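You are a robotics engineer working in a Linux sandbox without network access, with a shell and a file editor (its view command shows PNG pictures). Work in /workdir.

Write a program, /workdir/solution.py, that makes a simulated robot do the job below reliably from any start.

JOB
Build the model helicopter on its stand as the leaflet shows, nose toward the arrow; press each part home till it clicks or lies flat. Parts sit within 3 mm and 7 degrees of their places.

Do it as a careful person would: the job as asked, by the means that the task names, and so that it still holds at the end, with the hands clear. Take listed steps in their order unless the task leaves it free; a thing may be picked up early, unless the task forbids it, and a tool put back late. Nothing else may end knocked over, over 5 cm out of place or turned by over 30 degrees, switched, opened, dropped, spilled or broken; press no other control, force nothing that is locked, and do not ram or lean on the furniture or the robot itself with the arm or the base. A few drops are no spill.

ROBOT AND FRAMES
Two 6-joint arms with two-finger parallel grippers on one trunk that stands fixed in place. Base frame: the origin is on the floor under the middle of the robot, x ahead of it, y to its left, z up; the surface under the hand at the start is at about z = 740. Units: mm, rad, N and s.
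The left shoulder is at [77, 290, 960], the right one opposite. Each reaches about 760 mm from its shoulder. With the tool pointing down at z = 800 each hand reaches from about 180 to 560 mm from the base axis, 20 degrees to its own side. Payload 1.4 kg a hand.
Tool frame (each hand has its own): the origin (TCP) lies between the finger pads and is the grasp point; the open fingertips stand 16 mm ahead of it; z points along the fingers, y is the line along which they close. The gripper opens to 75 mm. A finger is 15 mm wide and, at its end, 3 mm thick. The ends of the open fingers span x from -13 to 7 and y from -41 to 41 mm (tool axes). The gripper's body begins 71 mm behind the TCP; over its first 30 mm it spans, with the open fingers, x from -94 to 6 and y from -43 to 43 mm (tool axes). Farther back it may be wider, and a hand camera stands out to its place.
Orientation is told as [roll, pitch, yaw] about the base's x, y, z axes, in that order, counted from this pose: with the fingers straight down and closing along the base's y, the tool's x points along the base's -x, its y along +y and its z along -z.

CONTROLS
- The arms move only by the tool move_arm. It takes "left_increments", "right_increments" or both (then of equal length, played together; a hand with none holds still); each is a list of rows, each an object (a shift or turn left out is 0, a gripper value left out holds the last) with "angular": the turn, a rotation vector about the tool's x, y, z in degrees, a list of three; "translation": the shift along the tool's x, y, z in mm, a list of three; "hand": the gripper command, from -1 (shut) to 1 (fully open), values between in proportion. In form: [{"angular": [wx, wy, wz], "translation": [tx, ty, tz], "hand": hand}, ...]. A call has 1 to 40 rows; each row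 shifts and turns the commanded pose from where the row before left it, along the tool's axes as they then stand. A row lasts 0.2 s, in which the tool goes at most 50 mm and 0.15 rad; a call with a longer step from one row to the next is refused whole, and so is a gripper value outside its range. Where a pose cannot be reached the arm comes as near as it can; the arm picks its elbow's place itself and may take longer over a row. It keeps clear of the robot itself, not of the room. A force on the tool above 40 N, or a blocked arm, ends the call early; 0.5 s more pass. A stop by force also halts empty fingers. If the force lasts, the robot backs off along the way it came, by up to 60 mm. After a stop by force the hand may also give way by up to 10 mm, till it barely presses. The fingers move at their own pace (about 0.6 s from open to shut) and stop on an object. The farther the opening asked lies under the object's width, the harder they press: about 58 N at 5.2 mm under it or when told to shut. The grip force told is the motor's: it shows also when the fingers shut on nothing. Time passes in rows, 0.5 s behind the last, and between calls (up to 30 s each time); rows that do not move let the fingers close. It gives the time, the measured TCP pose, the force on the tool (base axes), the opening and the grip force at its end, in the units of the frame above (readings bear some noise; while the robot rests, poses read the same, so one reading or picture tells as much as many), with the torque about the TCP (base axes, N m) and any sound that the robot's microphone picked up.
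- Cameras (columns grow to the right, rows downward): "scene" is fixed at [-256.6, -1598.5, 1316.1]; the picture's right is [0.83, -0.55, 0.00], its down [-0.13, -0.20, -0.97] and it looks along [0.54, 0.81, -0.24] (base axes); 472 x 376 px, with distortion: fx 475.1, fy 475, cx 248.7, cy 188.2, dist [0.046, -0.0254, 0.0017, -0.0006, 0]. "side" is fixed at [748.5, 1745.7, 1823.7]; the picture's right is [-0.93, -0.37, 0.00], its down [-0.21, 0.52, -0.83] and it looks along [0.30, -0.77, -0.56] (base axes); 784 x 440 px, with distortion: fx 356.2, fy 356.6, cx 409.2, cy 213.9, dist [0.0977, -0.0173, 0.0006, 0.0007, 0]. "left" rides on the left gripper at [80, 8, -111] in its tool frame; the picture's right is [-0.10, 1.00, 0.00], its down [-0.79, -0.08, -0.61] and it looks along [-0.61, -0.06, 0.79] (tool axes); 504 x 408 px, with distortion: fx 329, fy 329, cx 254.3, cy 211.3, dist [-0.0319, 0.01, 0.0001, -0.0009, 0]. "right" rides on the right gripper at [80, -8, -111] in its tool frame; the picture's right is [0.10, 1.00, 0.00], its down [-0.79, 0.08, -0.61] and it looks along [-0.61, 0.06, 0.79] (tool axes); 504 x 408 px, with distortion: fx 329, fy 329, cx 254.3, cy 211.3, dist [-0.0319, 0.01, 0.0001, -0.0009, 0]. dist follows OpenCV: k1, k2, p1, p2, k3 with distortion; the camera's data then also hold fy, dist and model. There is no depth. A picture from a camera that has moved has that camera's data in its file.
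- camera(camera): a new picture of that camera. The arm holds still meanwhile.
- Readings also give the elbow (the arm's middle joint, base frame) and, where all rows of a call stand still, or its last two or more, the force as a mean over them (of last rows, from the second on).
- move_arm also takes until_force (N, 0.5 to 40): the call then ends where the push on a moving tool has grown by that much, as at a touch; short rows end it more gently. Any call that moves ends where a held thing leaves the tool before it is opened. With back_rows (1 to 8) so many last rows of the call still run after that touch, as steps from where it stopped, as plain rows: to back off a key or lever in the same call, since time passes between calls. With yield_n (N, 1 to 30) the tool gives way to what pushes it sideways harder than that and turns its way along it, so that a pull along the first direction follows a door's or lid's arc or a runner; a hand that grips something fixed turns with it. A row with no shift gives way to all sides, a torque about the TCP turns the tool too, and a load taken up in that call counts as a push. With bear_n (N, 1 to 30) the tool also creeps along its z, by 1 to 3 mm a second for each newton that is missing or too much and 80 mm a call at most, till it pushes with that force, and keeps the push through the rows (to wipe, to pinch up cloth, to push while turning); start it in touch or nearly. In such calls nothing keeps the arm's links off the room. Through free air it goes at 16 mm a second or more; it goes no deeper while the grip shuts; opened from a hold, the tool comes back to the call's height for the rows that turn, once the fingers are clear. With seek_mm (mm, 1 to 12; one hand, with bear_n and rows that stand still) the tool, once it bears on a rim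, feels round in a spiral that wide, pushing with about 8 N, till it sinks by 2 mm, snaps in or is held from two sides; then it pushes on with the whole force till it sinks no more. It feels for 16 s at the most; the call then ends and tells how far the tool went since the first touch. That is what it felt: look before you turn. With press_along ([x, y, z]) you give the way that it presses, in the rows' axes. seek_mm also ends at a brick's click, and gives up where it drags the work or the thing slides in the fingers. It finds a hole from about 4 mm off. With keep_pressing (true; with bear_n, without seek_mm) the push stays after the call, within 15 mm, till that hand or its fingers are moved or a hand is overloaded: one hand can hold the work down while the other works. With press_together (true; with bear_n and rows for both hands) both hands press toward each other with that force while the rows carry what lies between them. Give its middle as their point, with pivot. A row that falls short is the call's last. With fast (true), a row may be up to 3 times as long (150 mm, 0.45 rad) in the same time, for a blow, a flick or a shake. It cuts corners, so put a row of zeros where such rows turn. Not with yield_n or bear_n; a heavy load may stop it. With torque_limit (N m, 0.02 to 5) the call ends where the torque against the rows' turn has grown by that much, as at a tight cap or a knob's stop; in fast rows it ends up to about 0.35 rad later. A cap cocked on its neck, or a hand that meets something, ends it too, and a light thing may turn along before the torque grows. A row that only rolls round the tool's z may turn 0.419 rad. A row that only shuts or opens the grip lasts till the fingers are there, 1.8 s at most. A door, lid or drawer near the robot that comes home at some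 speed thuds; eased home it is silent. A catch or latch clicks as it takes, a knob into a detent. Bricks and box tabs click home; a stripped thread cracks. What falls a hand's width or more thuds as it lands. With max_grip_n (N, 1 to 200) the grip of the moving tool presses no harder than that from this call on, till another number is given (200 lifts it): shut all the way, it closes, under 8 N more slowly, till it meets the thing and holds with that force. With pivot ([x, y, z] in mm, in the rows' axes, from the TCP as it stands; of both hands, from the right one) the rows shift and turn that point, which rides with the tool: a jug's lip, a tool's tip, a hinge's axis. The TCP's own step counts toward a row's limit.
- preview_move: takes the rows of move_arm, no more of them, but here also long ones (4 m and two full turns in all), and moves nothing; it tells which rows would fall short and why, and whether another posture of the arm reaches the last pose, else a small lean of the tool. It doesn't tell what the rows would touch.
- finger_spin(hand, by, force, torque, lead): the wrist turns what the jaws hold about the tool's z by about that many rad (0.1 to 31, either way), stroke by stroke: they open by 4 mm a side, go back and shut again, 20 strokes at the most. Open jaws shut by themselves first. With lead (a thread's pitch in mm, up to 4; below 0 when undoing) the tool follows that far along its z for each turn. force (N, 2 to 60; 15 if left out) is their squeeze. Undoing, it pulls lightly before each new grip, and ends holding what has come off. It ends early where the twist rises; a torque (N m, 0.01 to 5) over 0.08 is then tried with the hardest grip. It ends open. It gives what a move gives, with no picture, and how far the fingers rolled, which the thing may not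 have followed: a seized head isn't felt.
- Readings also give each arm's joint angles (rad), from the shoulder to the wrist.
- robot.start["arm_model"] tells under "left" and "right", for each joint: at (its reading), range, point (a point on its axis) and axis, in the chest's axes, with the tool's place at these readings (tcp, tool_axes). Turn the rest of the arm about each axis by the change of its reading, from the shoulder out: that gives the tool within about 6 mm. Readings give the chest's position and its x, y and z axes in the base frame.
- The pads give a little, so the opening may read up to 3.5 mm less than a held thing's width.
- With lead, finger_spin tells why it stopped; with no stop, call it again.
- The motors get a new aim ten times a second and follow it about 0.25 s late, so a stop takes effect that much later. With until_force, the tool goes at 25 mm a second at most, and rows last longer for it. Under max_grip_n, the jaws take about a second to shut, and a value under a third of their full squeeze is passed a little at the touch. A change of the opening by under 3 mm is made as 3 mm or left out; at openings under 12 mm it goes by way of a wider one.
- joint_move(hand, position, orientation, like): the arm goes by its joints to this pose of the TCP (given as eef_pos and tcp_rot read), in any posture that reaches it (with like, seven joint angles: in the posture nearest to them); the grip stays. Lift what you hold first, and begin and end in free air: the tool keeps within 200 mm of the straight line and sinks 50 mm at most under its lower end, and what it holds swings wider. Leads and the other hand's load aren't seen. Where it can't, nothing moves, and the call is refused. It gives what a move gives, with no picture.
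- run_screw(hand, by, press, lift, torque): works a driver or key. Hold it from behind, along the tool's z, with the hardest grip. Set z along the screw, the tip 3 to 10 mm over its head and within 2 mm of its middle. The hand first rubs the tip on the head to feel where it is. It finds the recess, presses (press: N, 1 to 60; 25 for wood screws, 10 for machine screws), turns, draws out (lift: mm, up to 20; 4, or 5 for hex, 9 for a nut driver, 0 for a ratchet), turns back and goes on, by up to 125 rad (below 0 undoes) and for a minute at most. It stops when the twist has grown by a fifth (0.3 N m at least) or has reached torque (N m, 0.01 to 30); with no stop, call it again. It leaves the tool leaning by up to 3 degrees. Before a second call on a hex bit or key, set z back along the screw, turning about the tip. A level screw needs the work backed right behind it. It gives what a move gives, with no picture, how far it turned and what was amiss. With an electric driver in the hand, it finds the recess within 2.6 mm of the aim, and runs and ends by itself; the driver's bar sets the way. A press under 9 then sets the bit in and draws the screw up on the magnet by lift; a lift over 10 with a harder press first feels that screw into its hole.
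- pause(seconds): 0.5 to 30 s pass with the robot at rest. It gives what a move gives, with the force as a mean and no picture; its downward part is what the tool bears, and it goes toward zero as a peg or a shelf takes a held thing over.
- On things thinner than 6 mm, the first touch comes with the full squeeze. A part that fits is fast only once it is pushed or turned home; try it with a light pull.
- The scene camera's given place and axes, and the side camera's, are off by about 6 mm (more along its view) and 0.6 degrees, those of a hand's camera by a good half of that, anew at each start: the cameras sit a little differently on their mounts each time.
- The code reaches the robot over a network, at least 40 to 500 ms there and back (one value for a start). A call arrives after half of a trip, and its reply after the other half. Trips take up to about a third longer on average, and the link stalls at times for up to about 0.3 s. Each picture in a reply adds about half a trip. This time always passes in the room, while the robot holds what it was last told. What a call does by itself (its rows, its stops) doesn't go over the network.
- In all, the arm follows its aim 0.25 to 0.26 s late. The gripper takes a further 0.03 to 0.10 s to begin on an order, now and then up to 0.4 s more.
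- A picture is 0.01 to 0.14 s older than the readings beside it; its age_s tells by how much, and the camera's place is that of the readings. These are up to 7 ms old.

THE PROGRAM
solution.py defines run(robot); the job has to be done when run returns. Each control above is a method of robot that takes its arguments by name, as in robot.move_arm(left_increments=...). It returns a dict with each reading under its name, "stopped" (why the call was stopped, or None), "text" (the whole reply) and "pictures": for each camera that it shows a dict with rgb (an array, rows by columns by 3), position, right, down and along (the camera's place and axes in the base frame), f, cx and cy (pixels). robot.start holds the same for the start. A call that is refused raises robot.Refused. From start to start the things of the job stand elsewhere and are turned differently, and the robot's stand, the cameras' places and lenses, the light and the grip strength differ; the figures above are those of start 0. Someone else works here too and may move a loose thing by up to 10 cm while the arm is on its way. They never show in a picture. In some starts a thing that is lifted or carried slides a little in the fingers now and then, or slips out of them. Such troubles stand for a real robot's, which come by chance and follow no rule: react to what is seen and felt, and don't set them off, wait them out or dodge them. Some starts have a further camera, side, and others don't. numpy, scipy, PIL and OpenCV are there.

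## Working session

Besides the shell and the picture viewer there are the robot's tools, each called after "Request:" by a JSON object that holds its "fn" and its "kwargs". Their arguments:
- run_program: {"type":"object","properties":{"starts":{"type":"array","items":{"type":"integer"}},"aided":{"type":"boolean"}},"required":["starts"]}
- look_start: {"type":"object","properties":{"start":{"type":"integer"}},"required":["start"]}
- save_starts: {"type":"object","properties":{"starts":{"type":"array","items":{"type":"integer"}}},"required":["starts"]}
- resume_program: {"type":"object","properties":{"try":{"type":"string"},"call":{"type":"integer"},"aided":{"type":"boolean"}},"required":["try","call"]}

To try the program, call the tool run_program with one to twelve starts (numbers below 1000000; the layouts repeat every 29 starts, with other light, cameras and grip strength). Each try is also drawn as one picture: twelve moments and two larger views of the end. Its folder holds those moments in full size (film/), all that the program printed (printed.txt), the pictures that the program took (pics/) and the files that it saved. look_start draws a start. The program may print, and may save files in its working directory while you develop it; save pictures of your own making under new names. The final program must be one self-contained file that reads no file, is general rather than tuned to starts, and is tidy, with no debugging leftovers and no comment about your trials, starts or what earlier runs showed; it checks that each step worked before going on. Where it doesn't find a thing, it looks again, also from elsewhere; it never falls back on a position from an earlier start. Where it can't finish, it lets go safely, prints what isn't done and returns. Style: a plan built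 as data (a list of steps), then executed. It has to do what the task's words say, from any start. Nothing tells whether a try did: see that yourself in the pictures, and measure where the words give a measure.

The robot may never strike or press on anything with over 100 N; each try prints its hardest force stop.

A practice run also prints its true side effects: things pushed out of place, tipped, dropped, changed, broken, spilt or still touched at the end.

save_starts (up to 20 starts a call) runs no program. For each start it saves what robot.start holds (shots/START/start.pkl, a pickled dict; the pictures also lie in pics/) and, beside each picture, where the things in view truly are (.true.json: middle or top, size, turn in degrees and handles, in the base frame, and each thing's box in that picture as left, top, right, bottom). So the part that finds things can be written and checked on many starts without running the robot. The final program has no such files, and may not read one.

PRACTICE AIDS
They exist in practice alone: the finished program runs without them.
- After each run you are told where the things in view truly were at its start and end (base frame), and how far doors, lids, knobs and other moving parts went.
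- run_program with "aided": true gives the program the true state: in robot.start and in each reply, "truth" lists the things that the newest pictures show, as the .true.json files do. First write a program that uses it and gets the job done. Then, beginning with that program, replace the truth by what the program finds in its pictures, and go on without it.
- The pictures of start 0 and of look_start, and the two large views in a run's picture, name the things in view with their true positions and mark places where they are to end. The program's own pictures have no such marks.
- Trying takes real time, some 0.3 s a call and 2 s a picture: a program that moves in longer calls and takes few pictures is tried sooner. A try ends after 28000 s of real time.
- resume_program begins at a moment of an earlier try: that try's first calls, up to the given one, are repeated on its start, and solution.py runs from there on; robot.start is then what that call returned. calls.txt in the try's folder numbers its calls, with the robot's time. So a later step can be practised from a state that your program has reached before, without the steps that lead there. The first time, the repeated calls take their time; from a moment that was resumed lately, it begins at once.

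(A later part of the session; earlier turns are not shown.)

```bash
cd /workdir && cat src/e_calibration.py src/f_world.py src/h_sight.py
```

```text
from d_vision import *
# ---------------------------------------------------------------- where the hands truly are

# The errors of an arm: six joint offsets, six sags under its weight, twists of its foot and of its camera.
USUAL_ERRORS = np.r_[np.zeros(6), 0, 0.5, 0.3, 0.85, -0.55, np.zeros(13)] * DEG
ERROR_DOUBT = np.r_[np.full(6, 1.8 * DEG), np.full(6, 0.25 * DEG), np.full(3, 0.5 * DEG), 1.5, 1.5, 3,
                    np.full(3, 0.35 * DEG), 2.5, 2.5, 4.5]
PICTURE_DOUBT = spread(0.12, 0.45)


class Landmark:
    """A thing at rest on the table, for as long as it stays where it is."""

    def __init__(self, T):
        self.T, self.column = T, None

    def freedom(self):
        """Its own twists for a turn about the vertical and for shifts along x and y."""
        R = self.T[:3, :3]
        return np.array([np.r_[R[2], 0, 0, 0], np.r_[0, 0, 0, R[0]], np.r_[0, 0, 0, R[1]]]).T


class Calibration:
    """The errors of both arms and their cameras, solved together with the landmarks' places."""

    def __init__(self):
        self.errors = dict.fromkeys(SIDE, USUAL_ERRORS)
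        self.columns = {side: 24 * i + np.arange(24) for i, side in enumerate(SIDE)}
        self.cov, self.landmarks, self.sightings = np.diag(np.tile(ERROR_DOUBT, 2) ** 2), [], []

    def mount(self, side):
        return CAMERA_MOUNT[side] @ twist(self.errors[side][18:])

    def foot(self, side):
        return shift(*shoulder(side)) @ twist(self.errors[side][12:18]) @ shift(*-shoulder(side))

    def slack(self, side, q):
        return self.errors[side][:6] + self.errors[side][6:12] * weight_on_joints(q)

    def tool(self, side, q):
        return self.foot(side) @ forward(side, q + self.slack(side, q))

    def camera(self, picture):
        return self.tool(picture.side, picture.q) @ self.mount(picture.side)

    def reading(self, side, T):
        """The joint readings at which the tool truly has the pose T, and how far they are inside the limits."""
        q, room = backward(side, inv(self.foot(side)) @ T)
        q = q - self.slack(side, q - self.slack(side, q))
        return q, np.minimum(room, np.minimum(q - JOINT_LOW, JOINT_HIGH - q).min(-1))

    def predict(self, side, q, landmark):
        """The pose in the camera's frame of a landmark (None: the fingers), and its derivatives."""
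        J, k = np.zeros((6, len(self.cov))), self.columns[side]
        seen = inv(self.mount(side))
        if landmark:
            T, points, axes = chain(side, q + self.slack(side, q))
            local = inv(self.foot(side)) @ landmark.T
            seen, back = seen @ inv(T) @ local, -adjoint(inv(local))
            joints = back @ np.c_[axes, np.cross(points, axes)].T
            J[:, k[:18]] = np.c_[joints, joints * weight_on_joints(q), back @ adjoint(shift(*shoulder(side)))]
            if landmark.column:
                J[:, landmark.column:landmark.column + 3] = landmark.freedom()
        J[:, k[18:]] = -adjoint(inv(seen))
        return seen, J

    def expect(self, picture, landmark):
        """The pose that this picture should show, with its covariance."""
        seen, J = self.predict(picture.side, picture.q, landmark)
        return seen, J @ self.cov @ J.T + carry(inv(seen), PICTURE_DOUBT) * (1 if landmark else 0.1)

    def add(self, picture, landmark, fit):
        if landmark and not landmark.column:
            landmark.column = len(self.cov)
            self.landmarks.append(landmark)
            self.cov = np.pad(self.cov, (0, 3))
            self.cov[-3:, -3:] = np.diag([0.1, 5, 5]) ** 2
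        cov = fit.own_cov + carry(inv(fit.own), PICTURE_DOUBT) * bool(landmark)
        self.sightings.append((picture.side, picture.q, landmark, inv(fit.own), cov))

    def solve(self, rounds=2):
        """Gauss-Newton steps in which sightings that disagree count less."""
        prior = np.r_[np.tile(ERROR_DOUBT, 2) ** -2, np.full(3 * len(self.landmarks), 1e-4)]
        for _ in range(rounds):
            H, g = np.diag(prior), np.zeros(len(prior))
            g[:48] = prior[:48] * np.concatenate([self.errors[side] - USUAL_ERRORS for side in SIDE])
            for side, q, landmark, back, cov in self.sightings:
                seen, J = self.predict(side, q, landmark)
                miss = untwist(back @ seen)
                trust = np.linalg.solve(cov, J).T / (1 + miss @ np.linalg.solve(cov + J @ self.cov @ J.T, miss) / 15)
                H += trust @ J
                g += trust @ miss
            self.cov = np.linalg.inv(H)
            step = -self.cov @ g
            self.errors = {side: self.errors[side] + step[k] for side, k in self.columns.items()}
            for mark in self.landmarks:
                mark.T = mark.T @ twist(mark.freedom() @ step[mark.column:mark.column + 3])
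from e_calibration import *
# ---------------------------------------------------------------- what is on the table

CELL = 5.0
GRID = np.stack(np.meshgrid(np.arange(100, 950, CELL), np.arange(-800, 800, CELL), indexing="ij"), -1)


def on_grid(field, points):
    cells = np.clip(np.round((points[..., :2] - GRID[0, 0]) / CELL).astype(int), 0, np.array(field.shape) - 1)
    return field[cells[..., 0], cells[..., 1]]


class Thing(Landmark):
    def __init__(self, kind, T, seated=False):
        super().__init__(T)
        self.kind, self.seated, self.later = kind, seated, None


class World:
    """The things in view, the model as far as it is built, and the ground that other things take up."""

    def __init__(self):
        self.cal, self.things, self.built = Calibration(), [], {}
        self.room, self.safe_height = np.full(GRID.shape[:2], 100.0), TABLE + 140

    def seat(self, step):
        return self.built[step.host].T @ step.seat

    def loose(self, kind):
        return [thing for thing in self.things if thing.kind is kind and not thing.seated]

    def build(self, step):
        self.built[step.kind] = Thing(step.kind, self.seat(step), seated=True)
        self.things.append(self.built[step.kind])

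    def after(self, steps, spare=None, keep=False):
        """The world as it will be after these steps, or (keep) with their parts also where they lie now."""
        later = copy(self)
        later.things, later.built = list(self.things), dict(self.built)
        for step in steps:
            for used in [thing for thing in later.loose(step.kind) if thing is not spare and not keep][:1]:
                later.things.remove(used)
            later.build(step)
        return later

    def gap(self, shape, T, limit, ignore=None):
        """The gap between a shape at pose T and the things, up to a limit."""
        for thing in self.things:
            if thing is not ignore and limit > 0:
                limit = thing.kind.shape.gap(shape, inv(thing.T) @ T, limit)
        return limit

    def crowding(self, points):
        """The cost of sets of points for being near the robot's own body, or over ground that is not bare table."""
        inside = np.maximum(0, 12 - on_grid(self.room, points).min(-1))
        body = np.maximum(0, np.minimum(150 - points[..., 0], 1010 - points[..., 2]).max(-1))
        return (inside / 22) ** 2 + (body / 12) ** 2

    def strain(self, side, *tools):
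        """The cost of tool poses for being near the arm's limits, the worst of the sets given."""
        room = self.cal.reading(side, np.array(tools))[1].min(0)
        return np.where(room > 0.02, 2 * ramp(room, 0.3, 0) ** 2, np.inf)

    def free_rests(self, kind, ignore):
        """Poses at which a part could be put down with room round it: some for each rest and turn."""
        taken = self.room <= 0
        for thing in self.things:
            if thing is not ignore:
                cells = np.round((move(thing.T, thing.kind.shape.probes)[:, :2] - GRID[0, 0]) / CELL).astype(np.int32)
                taken |= cv2.fillConvexPoly(np.zeros(taken.shape, np.uint8), cv2.convexHull(cells[:, ::-1].copy()), 1) > 0
        free = ndimage.distance_transform_edt(~taken & (GRID[..., 0] > 200)) * CELL
        spots, rests = GRID[30:85:4, 70:251:4].reshape(-1, 2), []
        for rest, period in kind.usual_rests:
            for turn in np.arange(0, max(period, 0.01), 30 * DEG):
                outline = move(placed(0, 0, turn, rest), kind.shape.probes[::7])[:, :2]
                around = on_grid(free, spots[:, None] + outline).min(1)
                for y in (-260, 0, 260):
                    score = np.minimum(around, 60) - norm((spots - (380, y)) * (1, 1.5)) / 7 - 1000 * (around < 18)
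                    if score.max() > -100:
                        rests.append(placed(*spots[score.argmax()], turn, rest))
        return rests
from g_planner import *
# ---------------------------------------------------------------- seeing the things

GOOD_FIT = 0.4


@cache
def hand_outline(opening):
    housing = box(-100, 8, -48 - opening / 2, 48 + opening / 2, -80, -44)
    return Shape(both_fingers(FINGER, opening) + [(housing, "dark")], 99)


def on_table(thing, turn, travel):
    """Covariance for a thing that may have turned and slid on the table."""
    return thing.freedom() @ np.diag([turn * DEG, travel, travel]) ** 2 @ thing.freedom().T


class Held:
    """A part in a hand; grip is the tool's pose in the part's frame, doubt the covariance of the part's pose."""

    def __init__(self, side, kind, grip, doubt, width, fits):
        self.side, self.kind, self.grip, self.doubt, self.width, self.fits = side, kind, grip, doubt, width, fits
        self.quality = 0.0


class Sight:
    """Finds and measures the world's things in pictures."""

    def __init__(self, world):
        self.world, self.cal = world, world.cal

    def hand(self, picture):
        return hand_outline(round(picture.opening)), inv(self.cal.mount(picture.side))

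    def screens(self, picture, shape, T, ignore=None):
        """What may stand between the camera and a shape at pose T: the hand, its load and other things."""
        view, middle = inv(self.cal.camera(picture)), move(T, shape.middle)
        found = [(*self.hand(picture), 0.7)]
        others = [(thing.kind.shape, view @ thing.T) for thing in self.world.things if thing is not ignore]
        if picture.held and picture.held is not ignore:
            others.append((picture.held.kind.shape, found[0][1] @ inv(picture.held.grip)))
        for other, place in others:
            there = move(place, other.middle)
            if norm(unit(there) - unit(middle)) < other.radius / norm(there) + shape.radius / norm(middle) + 0.05:
                found.append((other, place, 0.0))
        return found

    def hidden(self, picture):
        """The pixels that the hand and the known things take up."""
        shape, T = self.hand(picture)
        view = inv(self.cal.camera(picture))
        mask = picture.covered([(fingers(round(picture.opening)), T)], 3)
        mask |= picture.covered([(thing.kind.shape, view @ thing.T) for thing in self.world.things], 3)
        mask[int(picture.project(move(T, [5, 0, -46]))[1]):] = True
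        return mask

    def learn_mount(self, picture):
        """Places the camera on its hand by the outline of the empty fingers."""
        T, cov = self.cal.expect(picture, None)
        housing = Shape(hand_outline(round(picture.opening)).pieces[-1:], 99)
        fit = Fit(picture, fingers(round(picture.opening, 1)), T, cov, [(housing, T, 0)], outline_only=True)
        if fit.quality > 0.5:
            self.cal.add(picture, None, fit)
            self.cal.solve()

    def fit(self, picture, thing, doubt):
        T, cov = self.cal.expect(picture, thing)
        return Fit(picture, thing.kind.shape, T, cov + doubt, self.screens(picture, thing.kind.shape, T, thing))

    def measure(self, picture, thing, doubt=0):
        """Refines a resting thing's place and the calibration; tells whether the thing is where it was thought."""
        fit = self.fit(picture, thing, doubt + (0 if thing.column else on_table(thing, 3, 2)))
        record("measure", picture, thing.kind, fit)  # DEV
        if fit.quality < GOOD_FIT or fit.seen < 12:
            return False
        self.cal.add(picture, thing, fit)
        self.cal.solve()
        return True

    def measure_grip(self, picture, part, pick, hand):
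        """Notes how a part that still rests on the table sits between the shut fingers; tells whether it does."""
        if abs(picture.opening - pick.width + 1) > 3.5 + 25 * abs(pick.skew):
            return False
        T, cov = self.cal.expect(picture, Landmark(part.T))
        in_jaws = carry(pick.grip, spread([1.5, 4, 1.5], [2.5, 0.4, 2.5]))
        T, cov = fuse(inv(pick.grip @ self.cal.mount(hand.side)), in_jaws + on_table(part, 20 * abs(pick.skew), 0),
                      T, cov + on_table(part, 1.5 + 200 * abs(pick.skew), 1.5) + spread(40 * abs(pick.tool[2, 1]) / pick.width, 0.3))
        fit = Fit(picture, part.kind.shape, T, cov, self.screens(picture, part.kind.shape, T, part))
        record("grip", picture, part.kind, fit)  # DEV
        hand.held = Held(hand.side, part.kind, inv(self.cal.mount(hand.side) @ fit.T), fit.cov, picture.opening, pick.fits)
        hand.held.quality = fit.quality
        log("grip", untwist(inv(pick.grip) @ hand.held.grip) / ([DEG] * 3 + [1] * 3), "q", fit.quality, int(fit.seen))  # DEV
        return True

    def follow_grip(self, picture, held):
        """Brings a held part's place in the hand up to date."""
        shape, mount = held.kind.shape, self.cal.mount(held.side)
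        T = inv(held.grip @ mount)
        screens = self.screens(picture, shape, T, held)
        fit, slid = (Fit(picture, shape, T, held.doubt + carry(held.grip, play), screens)
                     for play in (spread([0.3, 0.7, 0.3], [0.3, 0.1, 0.3]), spread([1.5, 8, 3], [3, 0.3, 3])))
        if slid.quality > fit.quality + 0.08:
            fit = slid
        record("held", picture, held.kind, fit)  # DEV
        held.grip, held.quality = inv(mount @ fit.T), fit.quality

    def locate(self, picture, thing, play=1.0):
        """Where this picture shows a part of the model, for the hand that took it."""
        stand = self.world.built[STAND]
        T, cov = self.cal.expect(picture, stand)
        within = inv(stand.T) @ thing.T
        T, cov = T @ within, carry(inv(within), cov) + spread(play * np.array([0.4, 0.4, 1]), play * np.array([1, 1, 0.6]))
        fit = Fit(picture, thing.kind.shape, T, cov, self.screens(picture, thing.kind.shape, T, thing))
        record("locate", picture, thing.kind, fit)  # DEV
        log("   locate", thing.kind.name, untwist(inv(T) @ fit.T) / ([DEG] * 3 + [1] * 3), "q", fit.quality, int(fit.seen))  # DEV
        return self.cal.camera(picture) @ fit.T

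    def judge(self, kind, T, finders):
        """A guess refined in the pictures that show it best, and how well all pictures bear it out."""
        thing, qualities = Thing(kind, T), []
        views = sorted(((finder.shown(kind.shape, T) / norm(finder.camera[:3, 3] - T[:3, 3]), i)
                        for i, finder in enumerate(finders)), reverse=True)
        finders = [finders[i] for share, i in views if share > 0.55 * views[0][0]]
        for finder, doubt in zip(finders, (on_table(thing, 400 / kind.shape.radius, 3), on_table(thing, 2, 1))):
            fit = self.fit(finder.picture, thing, doubt)
            seen = untwist(inv(thing.T) @ finder.camera @ fit.T)
            thing.T = thing.T @ twist(thing.freedom() @ thing.freedom().T @ seen)
            qualities.append(fit.quality)
        if not finders:
            return 0.0, thing, []
        colour = np.mean([finder.agreement(kind.shape, thing.T) for finder in finders])
        record("judge", finders[0].picture, kind, thing.T[:3, 3], colour, qualities)  # DEV
        return colour * np.mean(qualities) * (1 - 0.1 / len(finders)), thing, [finder.picture for finder in finders]

    def find(self, kinds, pictures, near=None, within=np.inf):
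        """Looks for one more thing of one of these kinds, and adds it to the world if it is there."""
        finders = [Finder(picture, self.cal.camera(picture), self.hidden(picture)) for picture in pictures]
        judged = []
        for kind in kinds:
            guesses = [guess for finder in finders for guess in finder.find(kind.shape, kind.rests, near, within)]
            guesses.sort(key=lambda guess: -guess[0])
            distinct = []
            for score, T in guesses:
                if score > max(0.3, guesses[0][0] - 0.3) and not any(kind.alike(T, other) for other in distinct):
                    distinct.append(T)
            judged += [self.judge(kind, T, finders) for T in distinct[:7]]
        score, thing, views = max(judged, key=lambda j: j[0], default=(0, None, None))
        log("find", thing and thing.kind.name, " ".join("%.2f" % j[0] for j in judged), thing and thing.T[:3, 3])  # DEV
        if score < 0.25:
            return None
        for picture in views[:2]:
            self.measure(picture, thing)
        if thing.kind is BLOCK_WITH_SHAFT:
            self.world.things.append(Thing(BLOCK, thing.T))
            thing = Thing(SHAFT, thing.T @ IN_BLOCK)
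        self.world.things.append(thing)
        return thing

    def map_ground(self, pictures):
        """Marks the ground that no picture shows as bare table or as one of the known things."""
        bare = GRID[..., 0] < 230
        cells = np.dstack([GRID, np.full(GRID.shape[:2], TABLE)])
        for picture in pictures:
            view = inv(self.cal.camera(picture))
            known = picture.covered([(thing.kind.shape, view @ thing.T) for thing in self.world.things], 4)
            free = np.maximum(picture.colour_maps()[0], known) * (known | ~self.hidden(picture))
            seen = move(view, cells)
            uv = picture.project(seen)
            bare |= (sample(cv2.medianBlur(free.astype(np.float32), 5), uv) > 0.4) & picture.inside(uv) & (seen[..., 2] > 0)
        for size, operation in ((5, cv2.MORPH_OPEN), (7, cv2.MORPH_CLOSE)):
            bare = cv2.morphologyEx(bare.astype(np.uint8), operation, np.ones((size, size), np.uint8)) > 0
        self.world.room = CELL * (ndimage.distance_transform_edt(bare) - ndimage.distance_transform_edt(~bare))
```

```bash
cd /workdir && cat src/g_planner.py; cat dev/lv.py; cat dev/pr.sh; cat build.py; ls runs
```

```text
from f_world import *
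# ---------------------------------------------------------------- planning

MOVE_COST = 4.0
TAKE_MARGIN, LEAVE_MARGIN = 11, 7
HOVER = 30.0
HULL = np.vstack([corners for corners, _ in both_fingers(FINGER + [FINGER_BASE], 0.01)] + HOUSING)
HULL_SLIDE = np.sign(HULL[:, 1]) * (HULL[:, 2] > -73) * (np.abs(HULL[:, 1]) < 40) / 2
HULL_ROOM = 1.5 + 5 * ramp(HULL[:, 2], 0, -60)


def hull_points(tools, openings):
    """The gripper's corners in the base frame, for any number of poses and openings."""
    points = HULL + np.multiply.outer(np.multiply.outer(openings, HULL_SLIDE), (0, 1, 0))
    return points @ np.swapaxes(tools[..., :3, :3], -1, -2) + tools[..., None, :3, 3]


def tightness(gap):
    return 0.25 * (5 - gap) ** 2 if gap > 1.2 else np.inf


class Station:
    """A pose at which a part is taken or left, with what each hand, grip and turn of the part costs there."""

    def __init__(self, planner, world, T, rise=HOVER, seat=False, skews=(0,)):
        self.planner, self.world, self.T, self.rise, self.seat, self.checked = planner, world, T, rise, seat, set()
        grips, parts = planner.grips, T @ planner.kind.turns
        down, tilt = (np.einsum("sj,gj->gs", parts[:, 2, :3], grips[:, :3, axis]) for axis in (2, 1))
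        g, turn = np.nonzero((down < -0.15) & (np.abs(tilt) * planner.widths[:, None] < 8) & (planner.fits | (not seat))[:, None])
        g, turn, skew = np.tile(g, len(skews)), np.tile(turn, len(skews)), np.repeat(skews, len(g))
        tools = parts[turn] @ grips[g]
        middles = tools[:, :3, 3] + 8 * tools[:, :3, 2]
        tools[:, :3, :3] = Rotation.from_rotvec(np.outer(skew, UP)).as_matrix() @ tools[:, :3, :3]
        tools[:, :3, 3] = middles - 8 * tools[:, :3, 2]
        openings = (planner.widths[g] + 16 * np.abs(np.sin(skew))) / np.cos(skew) + (LEAVE_MARGIN if seat else TAKE_MARGIN)
        points = hull_points(tools, openings)
        low = (points[..., 2] - TABLE - HULL_ROOM).min(1)
        keep = np.flatnonzero(low > 0)
        self.grip, self.turn, self.skew, self.tools, self.openings = (a[keep] for a in (g, turn, skew, tools, openings.clip(0, 75)))
        lean, tilt = np.arccos(-self.tools[:, 2, 2].clip(-1, 1)), np.arcsin(self.tools[:, 2, 1])
        cost = (lean / (0.65 if seat else 1.0)) ** 2 + (tilt * planner.widths[self.grip] / 5) ** 2
        cost += (self.skew / 0.3) ** 2 + 1.5 * (self.skew != 0) + 0.5 * ramp(low[keep], 2, 0) + world.crowding(points[keep])
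        self.cost = np.array([cost + world.strain(side, self.tools, lifted(self.tools, rise)) for side in SIDE])
        self.gather()

    def gather(self):
        self.best = np.full((len(SIDE), len(self.planner.grips)), np.inf)
        for best, cost in zip(self.best, self.cost):
            np.minimum.at(best, self.grip, cost)

    def confirm(self, k):
        """Adds the cost of near misses to a choice; tells whether that had been done before."""
        if k in self.checked:
            return True
        planner, tool, g = self.planner, self.tools[k], self.grip[k]
        shape = gripper(round(self.openings[k]))
        if planner.grip_is_free(g):
            gap = planner.kind.shape.gap(shape, inv(self.T @ planner.kind.turns[self.turn[k]]) @ tool, 3.5) + 1.5
            for height in np.arange(0, self.rise + 1, 10):
                gap = self.world.gap(shape, lifted(tool, height), gap, planner.part)
            self.cost[:, k] += tightness(gap)
        else:
            self.cost[:, self.grip == g] = np.inf
        self.checked.add(k)
        self.gather()
        return False


class Pick:
    """One hand's cheapest use of a grip at a station."""

    def __init__(self, station, hand, grip):
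        planner, k = station.planner, np.where(station.grip == grip, station.cost[hand], np.inf).argmin()
        self.station, self.index, self.side = station, k, list(SIDE)[hand]
        self.tool, self.opening, self.skew = station.tools[k], station.openings[k], station.skew[k]
        self.part = station.T @ planner.kind.turns[station.turn[k]]
        self.grip, self.width, self.fits = planner.grips[grip], planner.widths[grip], planner.fits[grip]


class Swing:
    """A pull with shut fingers on the blade of a rotor that lies too far off, which turns it toward the robot."""

    def __init__(self, world, part, end, angle):
        hub, along = part.T[:3, 3] * (1, 1, 0), end * part.T[:3, 0]
        behind = np.cross(UP, along)
        behind *= np.sign(behind[0])
        turn = -angle * np.sign(np.cross(along, behind)[2])
        self.after = shift(*hub) @ pose(rz(turn)) @ shift(*-hub) @ part.T
        facing = np.arctan2(behind[1], behind[0])
        tools, pulls = [], []
        for radius, aside, lean, roll in product((75, 100, 120), (-25, 0, 25), range(15, 46, 5), (-105, -80, -40, 0, 40, 80, 105)):
            R = rz(facing + aside * DEG) @ ry(-lean * DEG) @ rz(roll * DEG) @ FINGERS_DOWN
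            tip = hub + radius * along + (17 + lean / 5) * behind
            tools.append(pose(R, tip - 16 * R[:, 2] + UP * (TABLE + 3 + 5.6 * abs(R[2, 0]) + 2.8 * abs(R[2, 1]))))
            pulls.append(hub + rz(turn) @ (radius * along + 12 * behind) - tip)
        tools = np.array(tools)
        ends = tools + np.pad(np.array(pulls)[..., None], ((0, 0), (0, 1), (3, 0)))
        points = hull_points(tools, 0.0)
        base = MOVE_COST + np.arccos(-tools[:, 2, 2]) ** 2 * 3 + world.crowding(points)
        base += np.where((points[..., 2] - TABLE > HULL_ROOM).all(1), 0, np.inf)
        base += 3 * sum(world.gap(part.kind.shape, shift(*hub) @ pose(rz(a)) @ shift(*-hub) @ part.T, 2, part) < 2
                        for a in np.linspace(0, turn, 9)[1:])
        costs = np.array([base + world.strain(side, tools, lifted(tools, HOVER), ends) for side in SIDE])
        self.cost = np.inf
        for hand, k in zip(*np.unravel_index(costs.argsort(axis=None), costs.shape)):
            if costs[hand, k] >= self.cost:
                break
            gap = part.kind.shape.gap(gripper(0), inv(part.T) @ tools[k], 5)
            for share in np.linspace(0, 1, 10):
                gap = world.gap(gripper(0), tools[k] + share * (ends[k] - tools[k]), gap, part)
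            if costs[hand, k] + tightness(gap) < self.cost:
                self.cost, self.side, self.tool, self.end = costs[hand, k] + tightness(gap), list(SIDE)[hand], tools[k], ends[k]


class Planner:
    """Finds the cheapest way of a part to its seat: straight there, or by way of one or two rests on the table.

    If other steps come first, the part has to be put down where it can be taken again after them.
    """

    def __init__(self, world, step, part=None, held=None, first=()):
        self.world, self.kind, self.part, self.held, self.first, self.free = world, step.kind, part, held, first, {}
        grips = self.kind.grips + ([(held.grip, held.width, 0, held.fits)] if held else [])
        self.grips, self.widths, self.costs, self.fits = (np.array(column) for column in zip(*grips))
        later = world.after(first, part)
        self.goal, self.rests = Station(self, later, later.seat(step), step.entry + 10, seat=True), []

    def grip_is_free(self, g):
        if g not in self.free:
            shut = gripper(round(self.widths[g]) + 2)
            self.free[g] = g == len(self.kind.grips) or self.kind.shape.gap(shut, self.grips[g], 1) > 0
        return self.free[g]

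    def cheapest(self, start):
        """The cost and the picks, taking and leaving in turn, that are cheapest by what is known so far."""
        first = start.best if start else np.full_like(self.goal.best, np.inf)
        if self.held:
            first[list(SIDE).index(self.held.side), -1] = 0
        onward, layers = [self.goal.best + self.costs + MOVE_COST], []
        table = np.array([station.best for station in self.rests])
        for _ in range(2 if self.rests else 0):
            layers.append(table + (table + onward[-1]).min((1, 2), keepdims=True))
            onward.append(layers[-1].min(0) + self.costs + MOVE_COST)
        totals = first + np.array(onward)
        totals[0] += np.inf if self.first else 0
        level, hand, grip = np.unravel_index(totals.argmin(), totals.shape)
        if np.isinf(totals.min()):
            return np.inf, []
        picks = [Pick(start, hand, grip)] if start else []
        for i in reversed(range(level)):
            station = self.rests[layers[i][:, hand, grip].argmin()]
            picks.append(Pick(station, hand, grip))
            hand, grip = np.unravel_index((station.best + onward[i]).argmin(), station.best.shape)
            picks.append(Pick(station, hand, grip))
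        return totals.min(), picks + [Pick(self.goal, hand, grip)]

    def search(self, T=None):
        start = None
        if self.part:
            squares_up = self.kind.shape.radius < 69 and (self.kind.folds < ROUND or T[2, 2] < 0.9)
            start = Station(self, self.world, T, skews=np.array([0, -18, 18, -33, 33] if squares_up else [0]) * DEG)
            if np.isinf(start.best.min()):
                return np.inf, []
        while True:
            cost, picks = self.cheapest(start)
            if all([pick.station.confirm(pick.index) for pick in picks]):
                if self.rests or cost < 2 * MOVE_COST + 1:
                    return cost, picks
                crowded = self.world.after(self.first, self.part, keep=True)
                self.rests = [Station(self, crowded, rest) for rest in crowded.free_rests(self.kind, self.part)]
                if not self.rests:
                    return cost, picks

    def solve(self):
        """The least cost and its moves: picks, after a swing if that helps."""
        cost, moves = self.search(self.part and self.part.T)
        if self.part and self.kind.shape.radius > 70 and self.kind.folds == 2 and cost > 3.5 * MOVE_COST:
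            for end, angle in product((-1, 1), (45 * DEG, 65 * DEG, 85 * DEG)):
                swing = Swing(self.world, self.part, end, angle)
                if swing.cost + MOVE_COST < cost:
                    onward, picks = self.search(swing.after)
                    if swing.cost + onward < cost:
                        cost, moves = swing.cost + onward, [swing] + picks
        return cost, moves
"""python dev/lv.py RUN [list] | RUN n1 n2 a-b ... [z=zoom] [raw] [c=cols]: montage of the program's pictures with fits -> v/a.png"""
import sys,pickle
sys.path.insert(0,'/workdir/src')
from h_sight import *
import c_parts
KINDS={k.name:k for k in vars(c_parts).values() if isinstance(k,Kind)}
def load(run):
    import glob
    f=glob.glob('/workdir/runs/%s*/log.pkl'%run)[0]
    return pickle.load(open(f,'rb'))[:2]
def pic(s):
    return Picture(s['data'],s['side'],s['opening'],s['table'])
def draw(img,p,shape,T,col,z,o=(0,0)):
    k=visible_edges(p,shape,T)
    for u,v in ((p.project(move(T,shape.point[k]))+.5-o)*z-.5):
        cv2.circle(img,(int(round(u)),int(round(v))),1 if z>1.5 else 0,col,-1)
if __name__=='__main__':
    S,E=load(sys.argv[1]);args=sys.argv[2:]
    if not args or args==['list']:
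        for i,s in enumerate(S):
            ev=[e for e in E if e[1]==i and e[0]!='judge']
            print(i,'%.0f'%s['time'],s['side'][0],' '.join('%s:%s:%.2f'%(e[0],e[2],e[3][0][1]) for e in ev))
        sys.exit()
    z=float(next((a[2:] for a in args if a.startswith('z=')),1));raw='raw' in args;cols=int(next((a[2:] for a in args if a.startswith('c=')),3))
    out=next((a[2:] for a in args if a.startswith('o=')),'a')
    ns=[]
    for a in args:
        if a[0].isdigit(): ns+=list(range(int(a.split('-')[0]),int(a.split('-')[-1])+1))
    tiles=[]
    for n in ns:
        s=S[n];p=pic(s);img=np.clip(p.rgb,0,255).astype(np.uint8)
        if 'bright' in args: img=(255*(img/255.)**0.6).astype(np.uint8)
        ev=[e for e in E if e[1]==n and e[0]!='judge' and e[2]];o=np.zeros(2)
        H,W=img.shape[:2]
        if z>1:
            c=p.project(move(inv(CAMERA_MOUNT[s['side']]),np.array([0,0,22.])))
            if 'ev' in args and ev: c=p.project(move(ev[-1][3][0][0],KINDS[ev[-1][2]].shape.middle))
            o=np.clip(np.round(c-np.array([W,H])/z/2),0,[W-W/z,H-H/z]).astype(int)
            img=img[o[1]:o[1]+int(H/z),o[0]:o[0]+int(W/z)]
        img=cv2.resize(img,None,fx=z,fy=z,interpolation=cv2.INTER_CUBIC if z>1 else cv2.INTER_AREA)
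        img=cv2.resize(img,(504,408)) if z>=1 and img.shape[:2]!=(408,504) and abs(img.shape[0]-408)<6 and abs(img.shape[1]-504)<6 else img
        if not raw:
            for e in ev:
                T,q,seen,guess=e[3][0]
                if 'guess' in args: draw(img,p,KINDS[e[2]].shape,guess,(255,255,0),z,o)
                draw(img,p,KINDS[e[2]].shape,T,(0,255,0) if e[0] in('held','grip') else (255,0,255) if e[0]=='locate' else (0,255,255),z,o)
        cv2.putText(img,'%d %.0fs %s '%(n,s['time'],s['side'][0])+' '.join('%s %.2f'%(e[2][:6],e[3][0][1]) for e in ev),(3,12),0,0.4,(255,255,255),1)
        tiles.append(img)
    h,w=max(t.shape[0] for t in tiles),max(t.shape[1] for t in tiles)
    M=np.zeros((h*((len(tiles)+cols-1)//cols),w*min(cols,len(tiles)),3),np.uint8)
    for i,t in enumerate(tiles): M[i//cols*h:i//cols*h+t.shape[0],i%cols*w:i%cols*w+t.shape[1]]=t
    cv2.imwrite('/workdir/v/%s.png'%out,M[...,::-1])
#!/bin/bash
# dev/pr.sh RUN [pattern-from] : compact print
f=$(ls -d /workdir/runs/$1*|head -1)/printed.txt
grep -v -e " find .*" $f | sed -e 's/  */ /g' -e 's/\[ /[/g' -e 's/-0\. /0 /g' -e 's/\([0-9]\)\. /\1 /g' -e 's/\([0-9]\)\.\]/\1]/g' | cut -c1-170
"""python build.py [final] [extra.py]: concatenates src/*.py into solution.py"""
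import glob,sys,re
final='final' in sys.argv;out=[]
for f in sorted(glob.glob('/workdir/src/[a-z]_*.py')):
    L=[l for l in open(f).read().split('\n') if not re.match(r'from [a-z]_\w+ import \*',l) and not(final and l.rstrip().endswith('# DEV'))]
    out.append('\n'.join(L).strip('\n'))
s='\n\n\n'.join(out)+'\n'
s=re.sub(r'\n{4,}','\n\n\n',s)
for a in sys.argv[1:]:
    if a.endswith('.py'): s+='\n'+open(a).read()
    elif '=' in a: s+=a+'\n'
compile(s,'s','exec');open('/workdir/solution.py','w').write(s);print(len(s.split('\n')),'lines')
002_start1
004_start0
005_start0
006_start0
007_start0
008_start0
009_start0
010_start0
011_start0
012_start0
012_start1
012_start2
012_start20
013_start0
014_start0
014_start2
015_start0
016_start0
016_start2
017_start0
017_start2
```

```bash
cd /workdir && dev/pr.sh 017_start2 | tail -n 150 | cut -c1-140; python dev/lv.py 017_start2 48-56 z=3.5 bright
```

```text
 185 grip [-0.1 0 -0.1 0.3 0 -0.1] q 0.68 455
 187 landing gear l+0w29
 196 in hand [0 -0.2 0 ] [0.1 0.1 0.1] q 0.78
 196 locate stand [0 -0.3 0 -0.2 -1 -0.7] q 0.63 362
 196 seen [0 -0.5 -0.3 -0.8 -1.6 18.5]
 201 above [0 0 0 -0.4 0.7 10 ] F [0.1 0 0.4] w 29.4
 203 down [0.2 0 0 -0.1 0 2 ] F [0.1 -0.2 2.5] w 29.4
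 205 press 6 [0 0 0.1 1.1 0.1 1.6] F [-0.1 0.3 5.5] w 29.4
 207 press 10 [0.2 -0.1 0.1 1.5 -0.1 1.2] F [-0.7 0.7 9.7] w 29.4
 209 > heard: snap
 209 press 14 [0.1 -0.3 0.1 1.2 -0.7 0.1] F [-0.1 0.7 14.3] w 29.4
 211 relaxed [0.4 0 0.2 0.4 0.1 0.6] F [0.5 0.3 -0.8] w 29.4
 211 in hand [-0.2 -0.5 0 ] [0.2 -0.1 0.1] q 0.71
 211 locate stand [-0.2 0.1 -0.2 -0.7 -0.7 -0.5] q 0.61 482
 211 seen [0.1 -0.1 0.3 -0.1 0.2 0.8]
 215 locate stand [-0.2 -0.2 -0.1 -0.4 -0.8 -0.3] q 0.62 574
 215 locate landing gear [-0.1 -0.2 0.2 -0.3 -0.9 0.8] q 0.76 575
 215 RESULT landing gear [0.1 0 0.2 0.1 -0.1 1.1]
 215 frame l+0w32 l+0w32
 228 down [-1.1 0 -2 ] None [0.1 0.3 0.8]
 232 shut [-0.5 1 -0.4] width 31.4 32.0 [-2.5 0.8 0.8]
 232 grip [0.1 -0.1 0.1 0.1 0 0.2] q 0.66 489
 234 frame l+0w31
 245 in hand [0.1 -0.3 0.1] [0.2 0 0 ] q 0.62
 245 locate landing gear [0 0.2 0.1 -0.6 -2.4 0.6] q 0.73 204
 245 seen [0.2 -0.7 0 -1.5 0.8 18.5]
 250 above [0 0.2 0 -0.1 1 7.4] F [0.9 -0.6 -0.4] w 31.4
 252 down [0 0.1 0 0.9 0.2 2.8] F [-1 0.8 0.1] w 31.4
 254 press 6 [0 -0.4 0.1 2.3 0.5 0 ] F [-0.5 0 6.3] w 31.4
 256 press 10 [0.1 -0.4 0.1 2.6 0.7 -0.3] F [-0.5 0.2 11 ] w 31.4
 258 press 14 [0.1 -0.5 0 2.5 0.8 -0.5] F [-0.9 0.5 14.7] w 31.4
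 260 > heard: snap
 260 press 18 [0.1 -0.5 0 2 1.1 -1.3] F [-0.9 0.2 17.5] w 31.4
 262 relaxed [0 -0.2 -0.1 0.8 0.7 -0.9] F [-1.3 0.1 -1.8] w 31.4
 262 in hand [-0.1 -0.4 0.1] [0.2 -0.1 -0.1] q 0.61
 262 locate landing gear [0 -0.1 0.1 -0.1 -1.9 0.4] q 0.75 246
 262 seen [-0.1 -0.4 0 0.4 0 -0.5]
 267 locate landing gear [-0.1 0.1 0.1 -0.1 -2.1 0.6] q 0.7 354
 267 locate frame [0 -0.4 0.1 0.4 -2 -0.2] q 0.68 666
 267 RESULT frame [0.1 -0.5 -0.1 0.4 0 -0.7]
 267 motor l+45w18 l-45w18
 281 down [-0.4 0.1 -3.4] None [-1.1 0.7 0.4]
 285 shut [0 0.8 0.6] width 17.5 18 [1.3 -0.5 0 ]
 285 grip [1 0.1 0.8 0.1 -0.2 0.5] q 0.57 104
 287 motor l-45w17
 296 in hand [-0.7 -0.5 0 ] [0.3 -0.5 0 ] q 0.8
 296 locate frame [0.1 -0.1 0.1 1.3 -0.2 0.3] q 0.72 532
 296 seen [-0.6 -0.4 -0.1 1.8 -0.6 19.9]
 301 above [-0.2 0.2 0 -0.5 -1.9 10.4] F [-0.2 0.9 0 ] w 17.5
 304 down [-0.2 0.4 0.1 -0.7 0.1 8.9] F [-1.8 0.7 2.3] w 17.5
 306 bear [-0.6 0.5 -0.2 -0.6 -0.1 7.7] F [-1.6 -0.2 6.1] w 17.5
 306 in hand [-0.2 -0.4 0 ] [0.2 -0.2 0.1] q 0.84
 306 locate frame [0.1 0.1 0.5 0.2 -0.3 -0.5] q 0.67 534
 306 seen [-0.8 0.4 -0.2 -1.4 -0.3 8.3]
 314 above [0.1 0 0.2 0.2 0.2 11.5] F [-0.2 0.8 0.1] w 17.5
 316 down [0.2 0.3 -0.1 0.3 0.3 4.3] F [0 -0.2 0.1] w 17.5
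 318 slide [0 0.5 -0.1 0.2 0.2 2 ] F [-0.4 0.4 1.5] w 17.5
 320 press 6 [-0.3 0.3 -0.1 0 0 0.6] F [-1.1 -0.1 6.8] w 17.5
 322 press 10 [-0.4 0.5 -0.5 0.6 -0.4 -0.4] F [-0.4 -0.7 9.8] w 17.5
 325 relaxed [-0.6 1.1 -0.9 -0.3 0.4 2.2] F [-0.7 0.2 0.1] w 17.5
 325 in hand [0 0.1 0 ] [-0.1 0 0.1] q 0.83
 325 locate frame [0.1 -0.3 0.1 0.8 -0.3 -0.1] q 0.66 502
 325 seen [-0.5 0.8 -0.9 0.3 0.4 2.4]
 329 locate frame [0.1 -0.1 0 0.4 -0.4 0.1] q 0.66 703
 329 locate motor [0 0.2 -0.1 0.6 -0.4 0.1] q 0.85 67
 329 RESULT motor [-0.1 0.3 0 0.2 0 0 ]
 329 motor r-30w18 r+59w18
 354 down [-0.1 -0.5 -1.9] None [-1.5 -0.2 0.4]
 358 shut [-0.7 -0.1 -0.1] width 17.8 18 [-0.3 -0.1 0.8]
 358 grip [0 0.2 -0.2 0.9 0 0.8] q 0.8 88
 360 motor r+59w17
 373 in hand [-0.4 0 0 ] [0 -0.2 0.3] q 0.81
 373 locate frame [-0.4 -0.3 0.6 0.5 0.5 1.9] q 0.72 848
 373 seen [-0.2 -0.2 0.1 -2.2 0.3 17.7]
 378 above [0.2 0 -0.2 0.3 0 11.9] F [-1.2 -0.4 -0.7] w 17.8
 380 down [-0.6 -0.1 0.1 0.3 -2 9.3] F [-2.5 -1.3 1.3] w 17.8
 382 bear [-0.7 0 -0.1 0 -1.6 7.9] F [1.3 -0.3 6.2] w 17.8
 382 in hand [-0.2 0.2 0 ] [-0.2 -0.1 0 ] q 0.73
 382 locate frame [-0.2 0 0.5 -0.3 0 0.3] q 0.74 791
 382 seen [-1.1 0.4 -0.1 0.2 -2 8.9]
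 391 above [0.2 0.1 0 -0.1 0.2 11.5] F [-0.2 -0.2 -0.1] w 17.8
 393 down [-0.4 0 0.1 0.6 -0.8 4.3] F [-0.1 -0.1 -0.1] w 17.8
 395 slide [-0.4 -0.3 0 1.3 -0.9 2.9] F [-1.1 -0.4 0.8] w 17.8
 398 press 6 [-0.3 -0.1 0 0.8 -0.8 0.8] F [-0.1 -0.5 6.4] w 17.8
 400 press 10 [0.1 -0.1 0 0.7 -0.4 -0.4] F [-1.7 -0.9 9.6] w 17.8
 403 relaxed [0 -1.1 -0.1 2.4 -1 2.8] F [1.7 -0.2 1.1] w 17.8
 403 in hand [-0.2 0 0 ] [-0.1 -0.1 0.1] q 0.73
 403 locate frame [0.1 -0.4 0.5 0.5 0.8 1.6] q 0.71 774
 403 seen [0 -0.8 -0.2 1.9 -0.6 1.4]
 408 locate frame [-0.3 -0.3 0.5 0.5 0.8 1.9] q 0.71 811
 408 locate motor [-1 0.4 0.3 -0.2 -2.2 3.5] q 0.79 77
 408 RESULT motor [-0.7 0.7 0 -0.7 -3.3 1.4]
 408 receiver r+25w21 r+25w21
 426 down [0.8 1 0 ] None [-0.2 -0.3 0.9]
 428 shut [0.9 -0.8 0.9] width 21.1 21.5 [-0.1 -0.1 0 ]
 428 grip [0.1 0.1 0 1.2 0 0.3] q 0.7 74
 431 receiver r+24w21
 438 in hand [-0.1 0 0 ] [0.3 -0.1 -0.2] q 0.63
 438 locate frame [0 -0.2 -0.1 0.3 -0.1 0.6] q 0.82 306
 438 seen [-0.4 0.3 -0.3 0.3 -2.5 18 ]
 443 above [0 0.1 0.2 -0.4 0.1 7.3] F [0.8 1 0 ] w 21.1
 446 down [0.1 -0.6 -0.3 0.9 0.8 5.8] F [-0.3 -0.6 2.9] w 21.1
 448 bear [0 -0.6 -0.2 0.5 0.2 5 ] F [-1.1 -1.3 3.7] w 21.1
 448 in hand [0 0.3 -0.1] [-0.1 0 -0.1] q 0.64
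 448 locate frame [0 0.3 -0.1 -0.6 0 0 ] q 0.73 290
 448 seen [0.1 -0.7 -0.4 1.4 0.4 6 ]
 456 above [-0.1 0 0 0 0.3 6.8] F [-0.2 -0.8 0.6] w 21.1
 458 down [-0.1 0 0 0.1 0.7 6.4] F [0.4 0 4.5] w 21.1
 460 bear [-0.1 -0.3 0 0.1 0 6.2] F [-0.9 -0.9 4.2] w 21.1
 460 in hand [0 -0.4 0 ] [0.2 0 0.2] q 0.66
 460 locate frame [-0.1 -0.1 -0.1 -0.3 -0.8 0 ] q 0.78 293
 460 seen [0 -0.4 0.1 -0.4 0.5 5.9]
 468 above [-0.2 0 0 -1.1 -0.3 6.1] F [-0.5 -0.8 0.1] w 21.1
 470 down [-0.1 -0.2 0 -0.4 -0.4 3.2] F [0.1 0.4 0.7] w 21.1
 473 bear [-0.2 -0.1 -0.1 -0.8 -0.5 1.5] F [-0.1 -0.2 6.2] w 21.1
 473 in hand [0 0 -0.1] [0 0.1 -0.1] q 0.55
 473 locate frame [0 0 -0.1 -0.9 -1.4 -0.6] q 0.73 288
 473 seen [-0.1 -0.2 -0.2 -0.3 -0.1 1.8]
 482 above [0.1 0 0.3 -0.1 0.1 7.4] F [-0.2 -0.2 0.5] w 21.1
 484 down [0.1 -0.2 -0.1 0.5 0.4 6.4] F [-1.6 -1.7 4.2] w 21.1
 486 bear [0.2 -0.3 -0.2 0.2 0.7 6 ] F [0 -0.3 5.5] w 21.1
 486 in hand [0 -0.3 0 ] [0 -0.1 0.2] q 0.65
 486 locate frame [-0.1 -0.1 -0.1 -0.3 -1.3 0.1] q 0.77 295
 486 seen [0.1 -0.5 -0.2 -0.4 0.7 6 ]
 494 above [0 0.3 0.1 -0.2 -0.4 7.3] F [-0.4 -0.3 0 ] w 21.1
 496 down [0 -0.3 0 2.1 0 6.7] F [0.2 0.2 2 ] w 21.1
 499 bear [-0.3 -0.6 0 1.7 -0.2 5.6] F [-0.3 -0.5 7.1] w 21.1
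 499 in hand [0 0.4 0 ] [-0.1 0 -0.3] q 0.69
 499 locate frame [-0.1 0.3 -0.1 -0.8 -1.6 -0.5] q 0.75 279
 499 seen [-0.2 -0.5 0 2.2 0.3 5.9]
 507 above [0 -0.2 -0.1 0.4 1.3 7.7] F [-0.7 -0.3 -0.2] w 21.1
 509 down [0 -0.4 -0.3 2.5 -0.4 6.9] F [-0.1 0.6 3.1] w 21.1
 511 bear [0.1 -0.5 -0.1 2 -0.2 6.2] F [-0.5 0 5.7] w 21.1
 511 in hand [0 0.2 0 ] [0 0 -0.1] q 0.68
 511 locate frame [0 0.3 -0.2 -0.6 -2 -0.2] q 0.74 276
 511 seen [0 -0.4 -0.1 2 0.5 6 ]
 519 above [0.1 -0.6 0 2.2 0 10.2] F [0.1 0.4 -0.2] w 21.1
 522 down [0 -0.6 0.1 1.8 -0.2 6.7] F [-1.7 -1.8 1.2] w 21.1
 524 bear [-0.1 -0.4 0.1 0.9 -0.2 5.6] F [-1.4 -1.2 5.9] w 21.1
 524 in hand [0 0.2 0 ] [0 0 -0.1] q 0.65
 524 locate frame [-0.1 0.5 -0.1 -1.1 -1.9 -0.6] q 0.73 261
 524 seen [-0.1 -0.4 0.2 1.2 -0.7 6 ]
 532 above [0 -0.3 0 0.4 0.4 7.6] F [1.5 1.8 0.8] w 21.1
 535 down [-0.1 -0.1 -0.1 1.4 -0.6 7.1] F [0.5 0.6 3.2] w 21.1
 537 bear [-0.1 0 0.1 0.8 -0.4 6.4] F [-0.5 -0.5 4.5] w 21.1
 537 in hand [0 -0.4 0 ] [0.2 0 0.2] q 0.69
 537 locate frame [-0.1 -0.1 -0.1 -0.2 -1.3 -0.2] q 0.78 289
 537 seen [0 0.2 -0.1 0.5 -1.1 5.6]
Not done: no entry
 541 cpu 62.5
```

View /workdir/v/a.png

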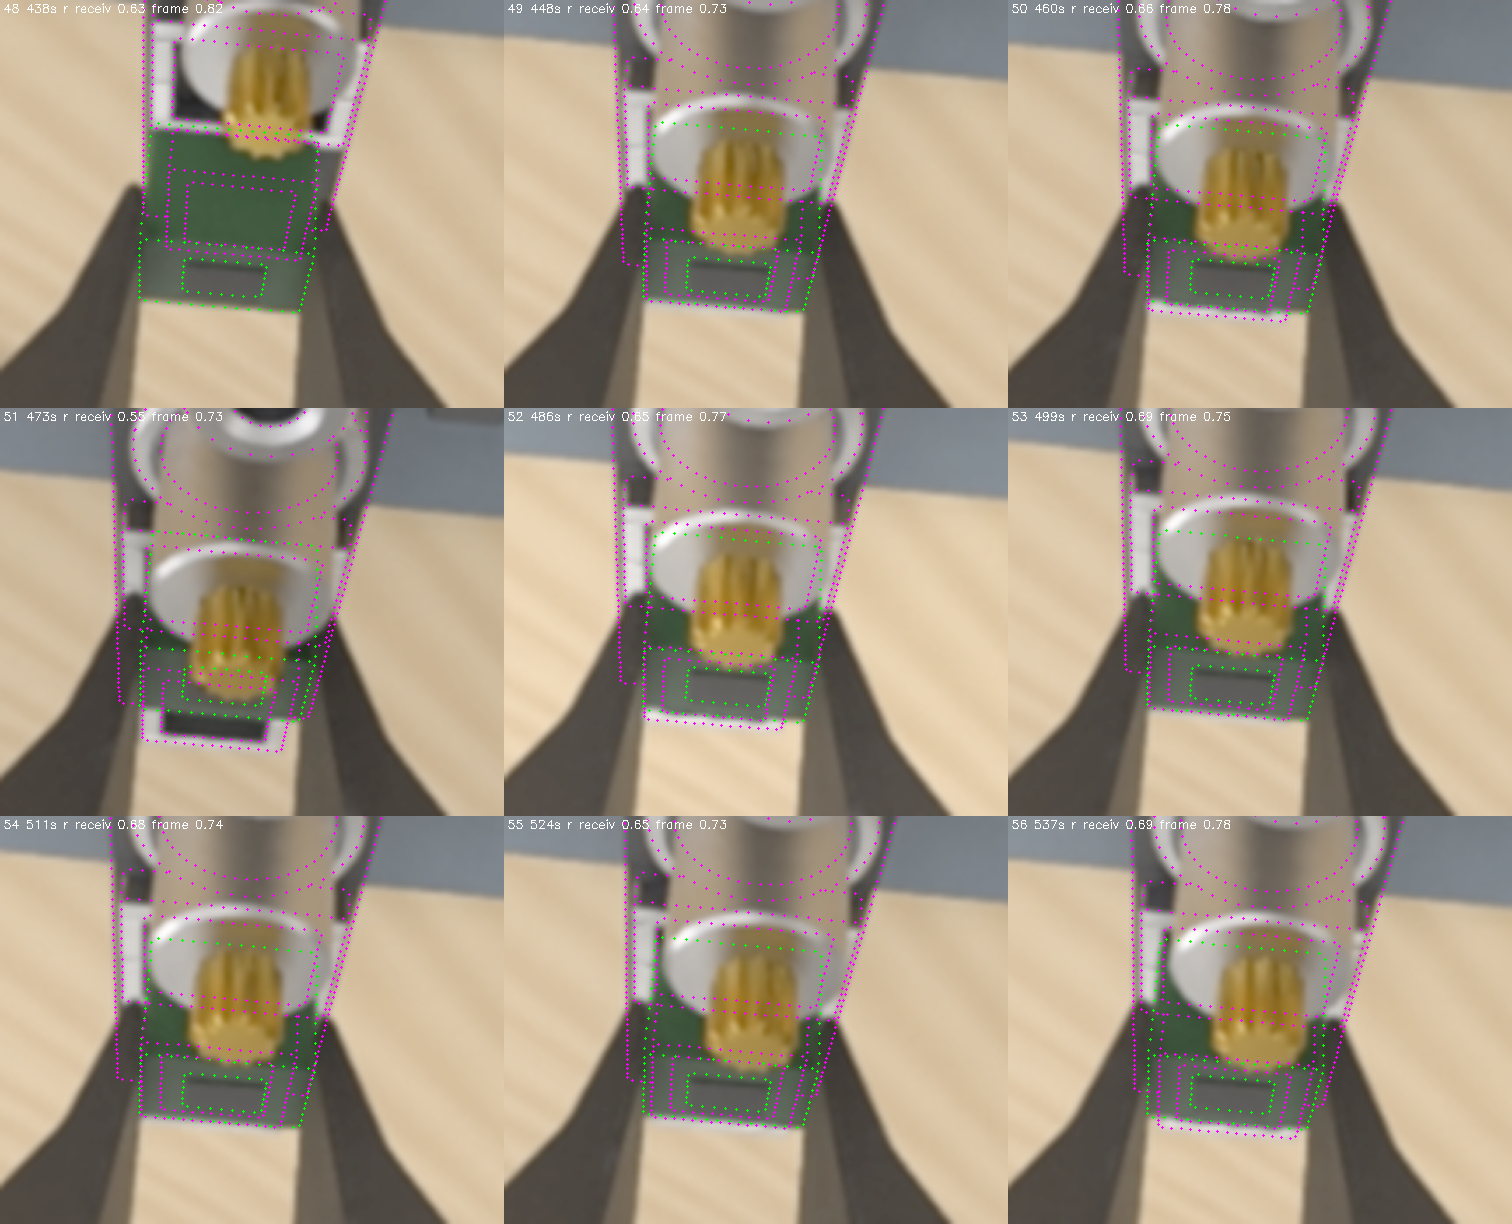

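```bash
cd /workdir && ls runs/017_start2 runs/015_start0 runs/013_start0; sed -n '150,175p' runs/017_start2/calls.txt | cut -c1-260; wc -l runs/017_start2/calls.txt; cat e5.py; ls
```

```text
runs/013_start0:
calls.txt
film
film.png
pics
printed.txt
solution.py

runs/015_start0:
calls.txt
film
film.png
pics
printed.txt
solution.py
stiff.pkl

runs/017_start2:
calls.txt
film
film.png
log.pkl
pics
printed.txt
solution.py
150 338.8 s move_arm
151 340.0 s move_arm
152 347.6 s move_arm
153 348.9 s move_arm
154 349.1 s camera
155 350.6 s move_arm
156 351.9 s move_arm
157 354.3 s move_arm
158 355.7 s move_arm
159 357.0 s move_arm
160 358.4 s move_arm
161 358.7 s camera
162 360.5 s move_arm
163 369.8 s move_arm
164 371.7 s move_arm
165 373.0 s move_arm
166 373.2 s camera
167 374.8 s move_arm
168 376.3 s move_arm
169 377.6 s move_arm
170 379.9 s move_arm
171 382.4 s move_arm
172 382.7 s camera
173 385.0 s move_arm
174 386.3 s move_arm
175 387.8 s move_arm
263 runs/017_start2/calls.txt
def run(robot):
    world = World(); hand = Hand(robot, "left", world); D = []
    cmd = [hand.reading.copy()]
    def go(T, pace=40, tag="", **o):
        way, start, last, rows = untwist(inv(cmd[0]) @ T), cmd[0], cmd[0], []
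        n = int(max(norm(way[3:]) / pace, norm(way[:3]) / (0.003 * pace))) + 1
        for i in range(n):
            step = untwist(inv(last) @ start @ twist(way * (i + 1) / n)); last = last @ twist(step)
            rows.append({"angular": (step[:3] / DEG).tolist(), "translation": step[3:].tolist()})
        r = robot.move_arm(left_increments=rows + [{}, {}], **o); cmd[0] = T; hand.note(r)
        D.append(dict(tag=tag, cmd=T, T=hand.reading, f=np.array(r["left_contact_force"]), t=np.array(r["left_wrist_torque"]), r={k: v for k, v in r.items() if k != "pictures"}))
        return r
    hand.open(0)
    for i, (x, y, head, lean, roll) in enumerate([(260, 330, 0, 0, 0), (400, 330, 0, 0, 80), (400, 330, 0, 35, 0), (300, 330, 0, -40, 0), (560, 320, 0, 30, 0), (430, 90, -30, 10, 40)]):
        R = rz(head * DEG) @ ry(-lean * DEG) @ rz(roll * DEG) @ FINGERS_DOWN
        T = pose(R, np.array([x, y, 740]) - 16 * R[:, 2])
        go(lifted(T, 110)); go(lifted(T, 25), tag="free")
        for h in range(21, -50, -4):
            r = go(lifted(T, h), 10, "down%d" % i)
            if r["left_contact_force"][2] > 20: break
        for d in ([0,0,0,5,0,0],[0,0,0,-5,0,0],[0,0,0,0,5,0],[0,0,0,0,-5,0],[.03,0,0,0,0,0],[0,.03,0,0,0,0],[0,0,.03,0,0,0],[0]*6):
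            go(lifted(T, h) @ twist(np.array(d, float)), 10, "side%d" % i)
        for h in range(h + 4, 26, 4):
            go(lifted(T, h), 10, "up%d" % i)
        go(lifted(T, 110))
    print(r["text"])
    pickle.dump(D, open("stiff.pkl", "wb"))
an.py
ba.py
build.py
cal0.py
cal_left.npy
cal_right.npy
dev
e1.py
e2.py
e3.py
e4.py
e5.py
geo.py
info.pkl
kin.py
mdl.py
old
ortho.py
ov.py
pics
runs
shots
solution.py
src
start0
state.pkl
tl.py
v
xlib.py
```

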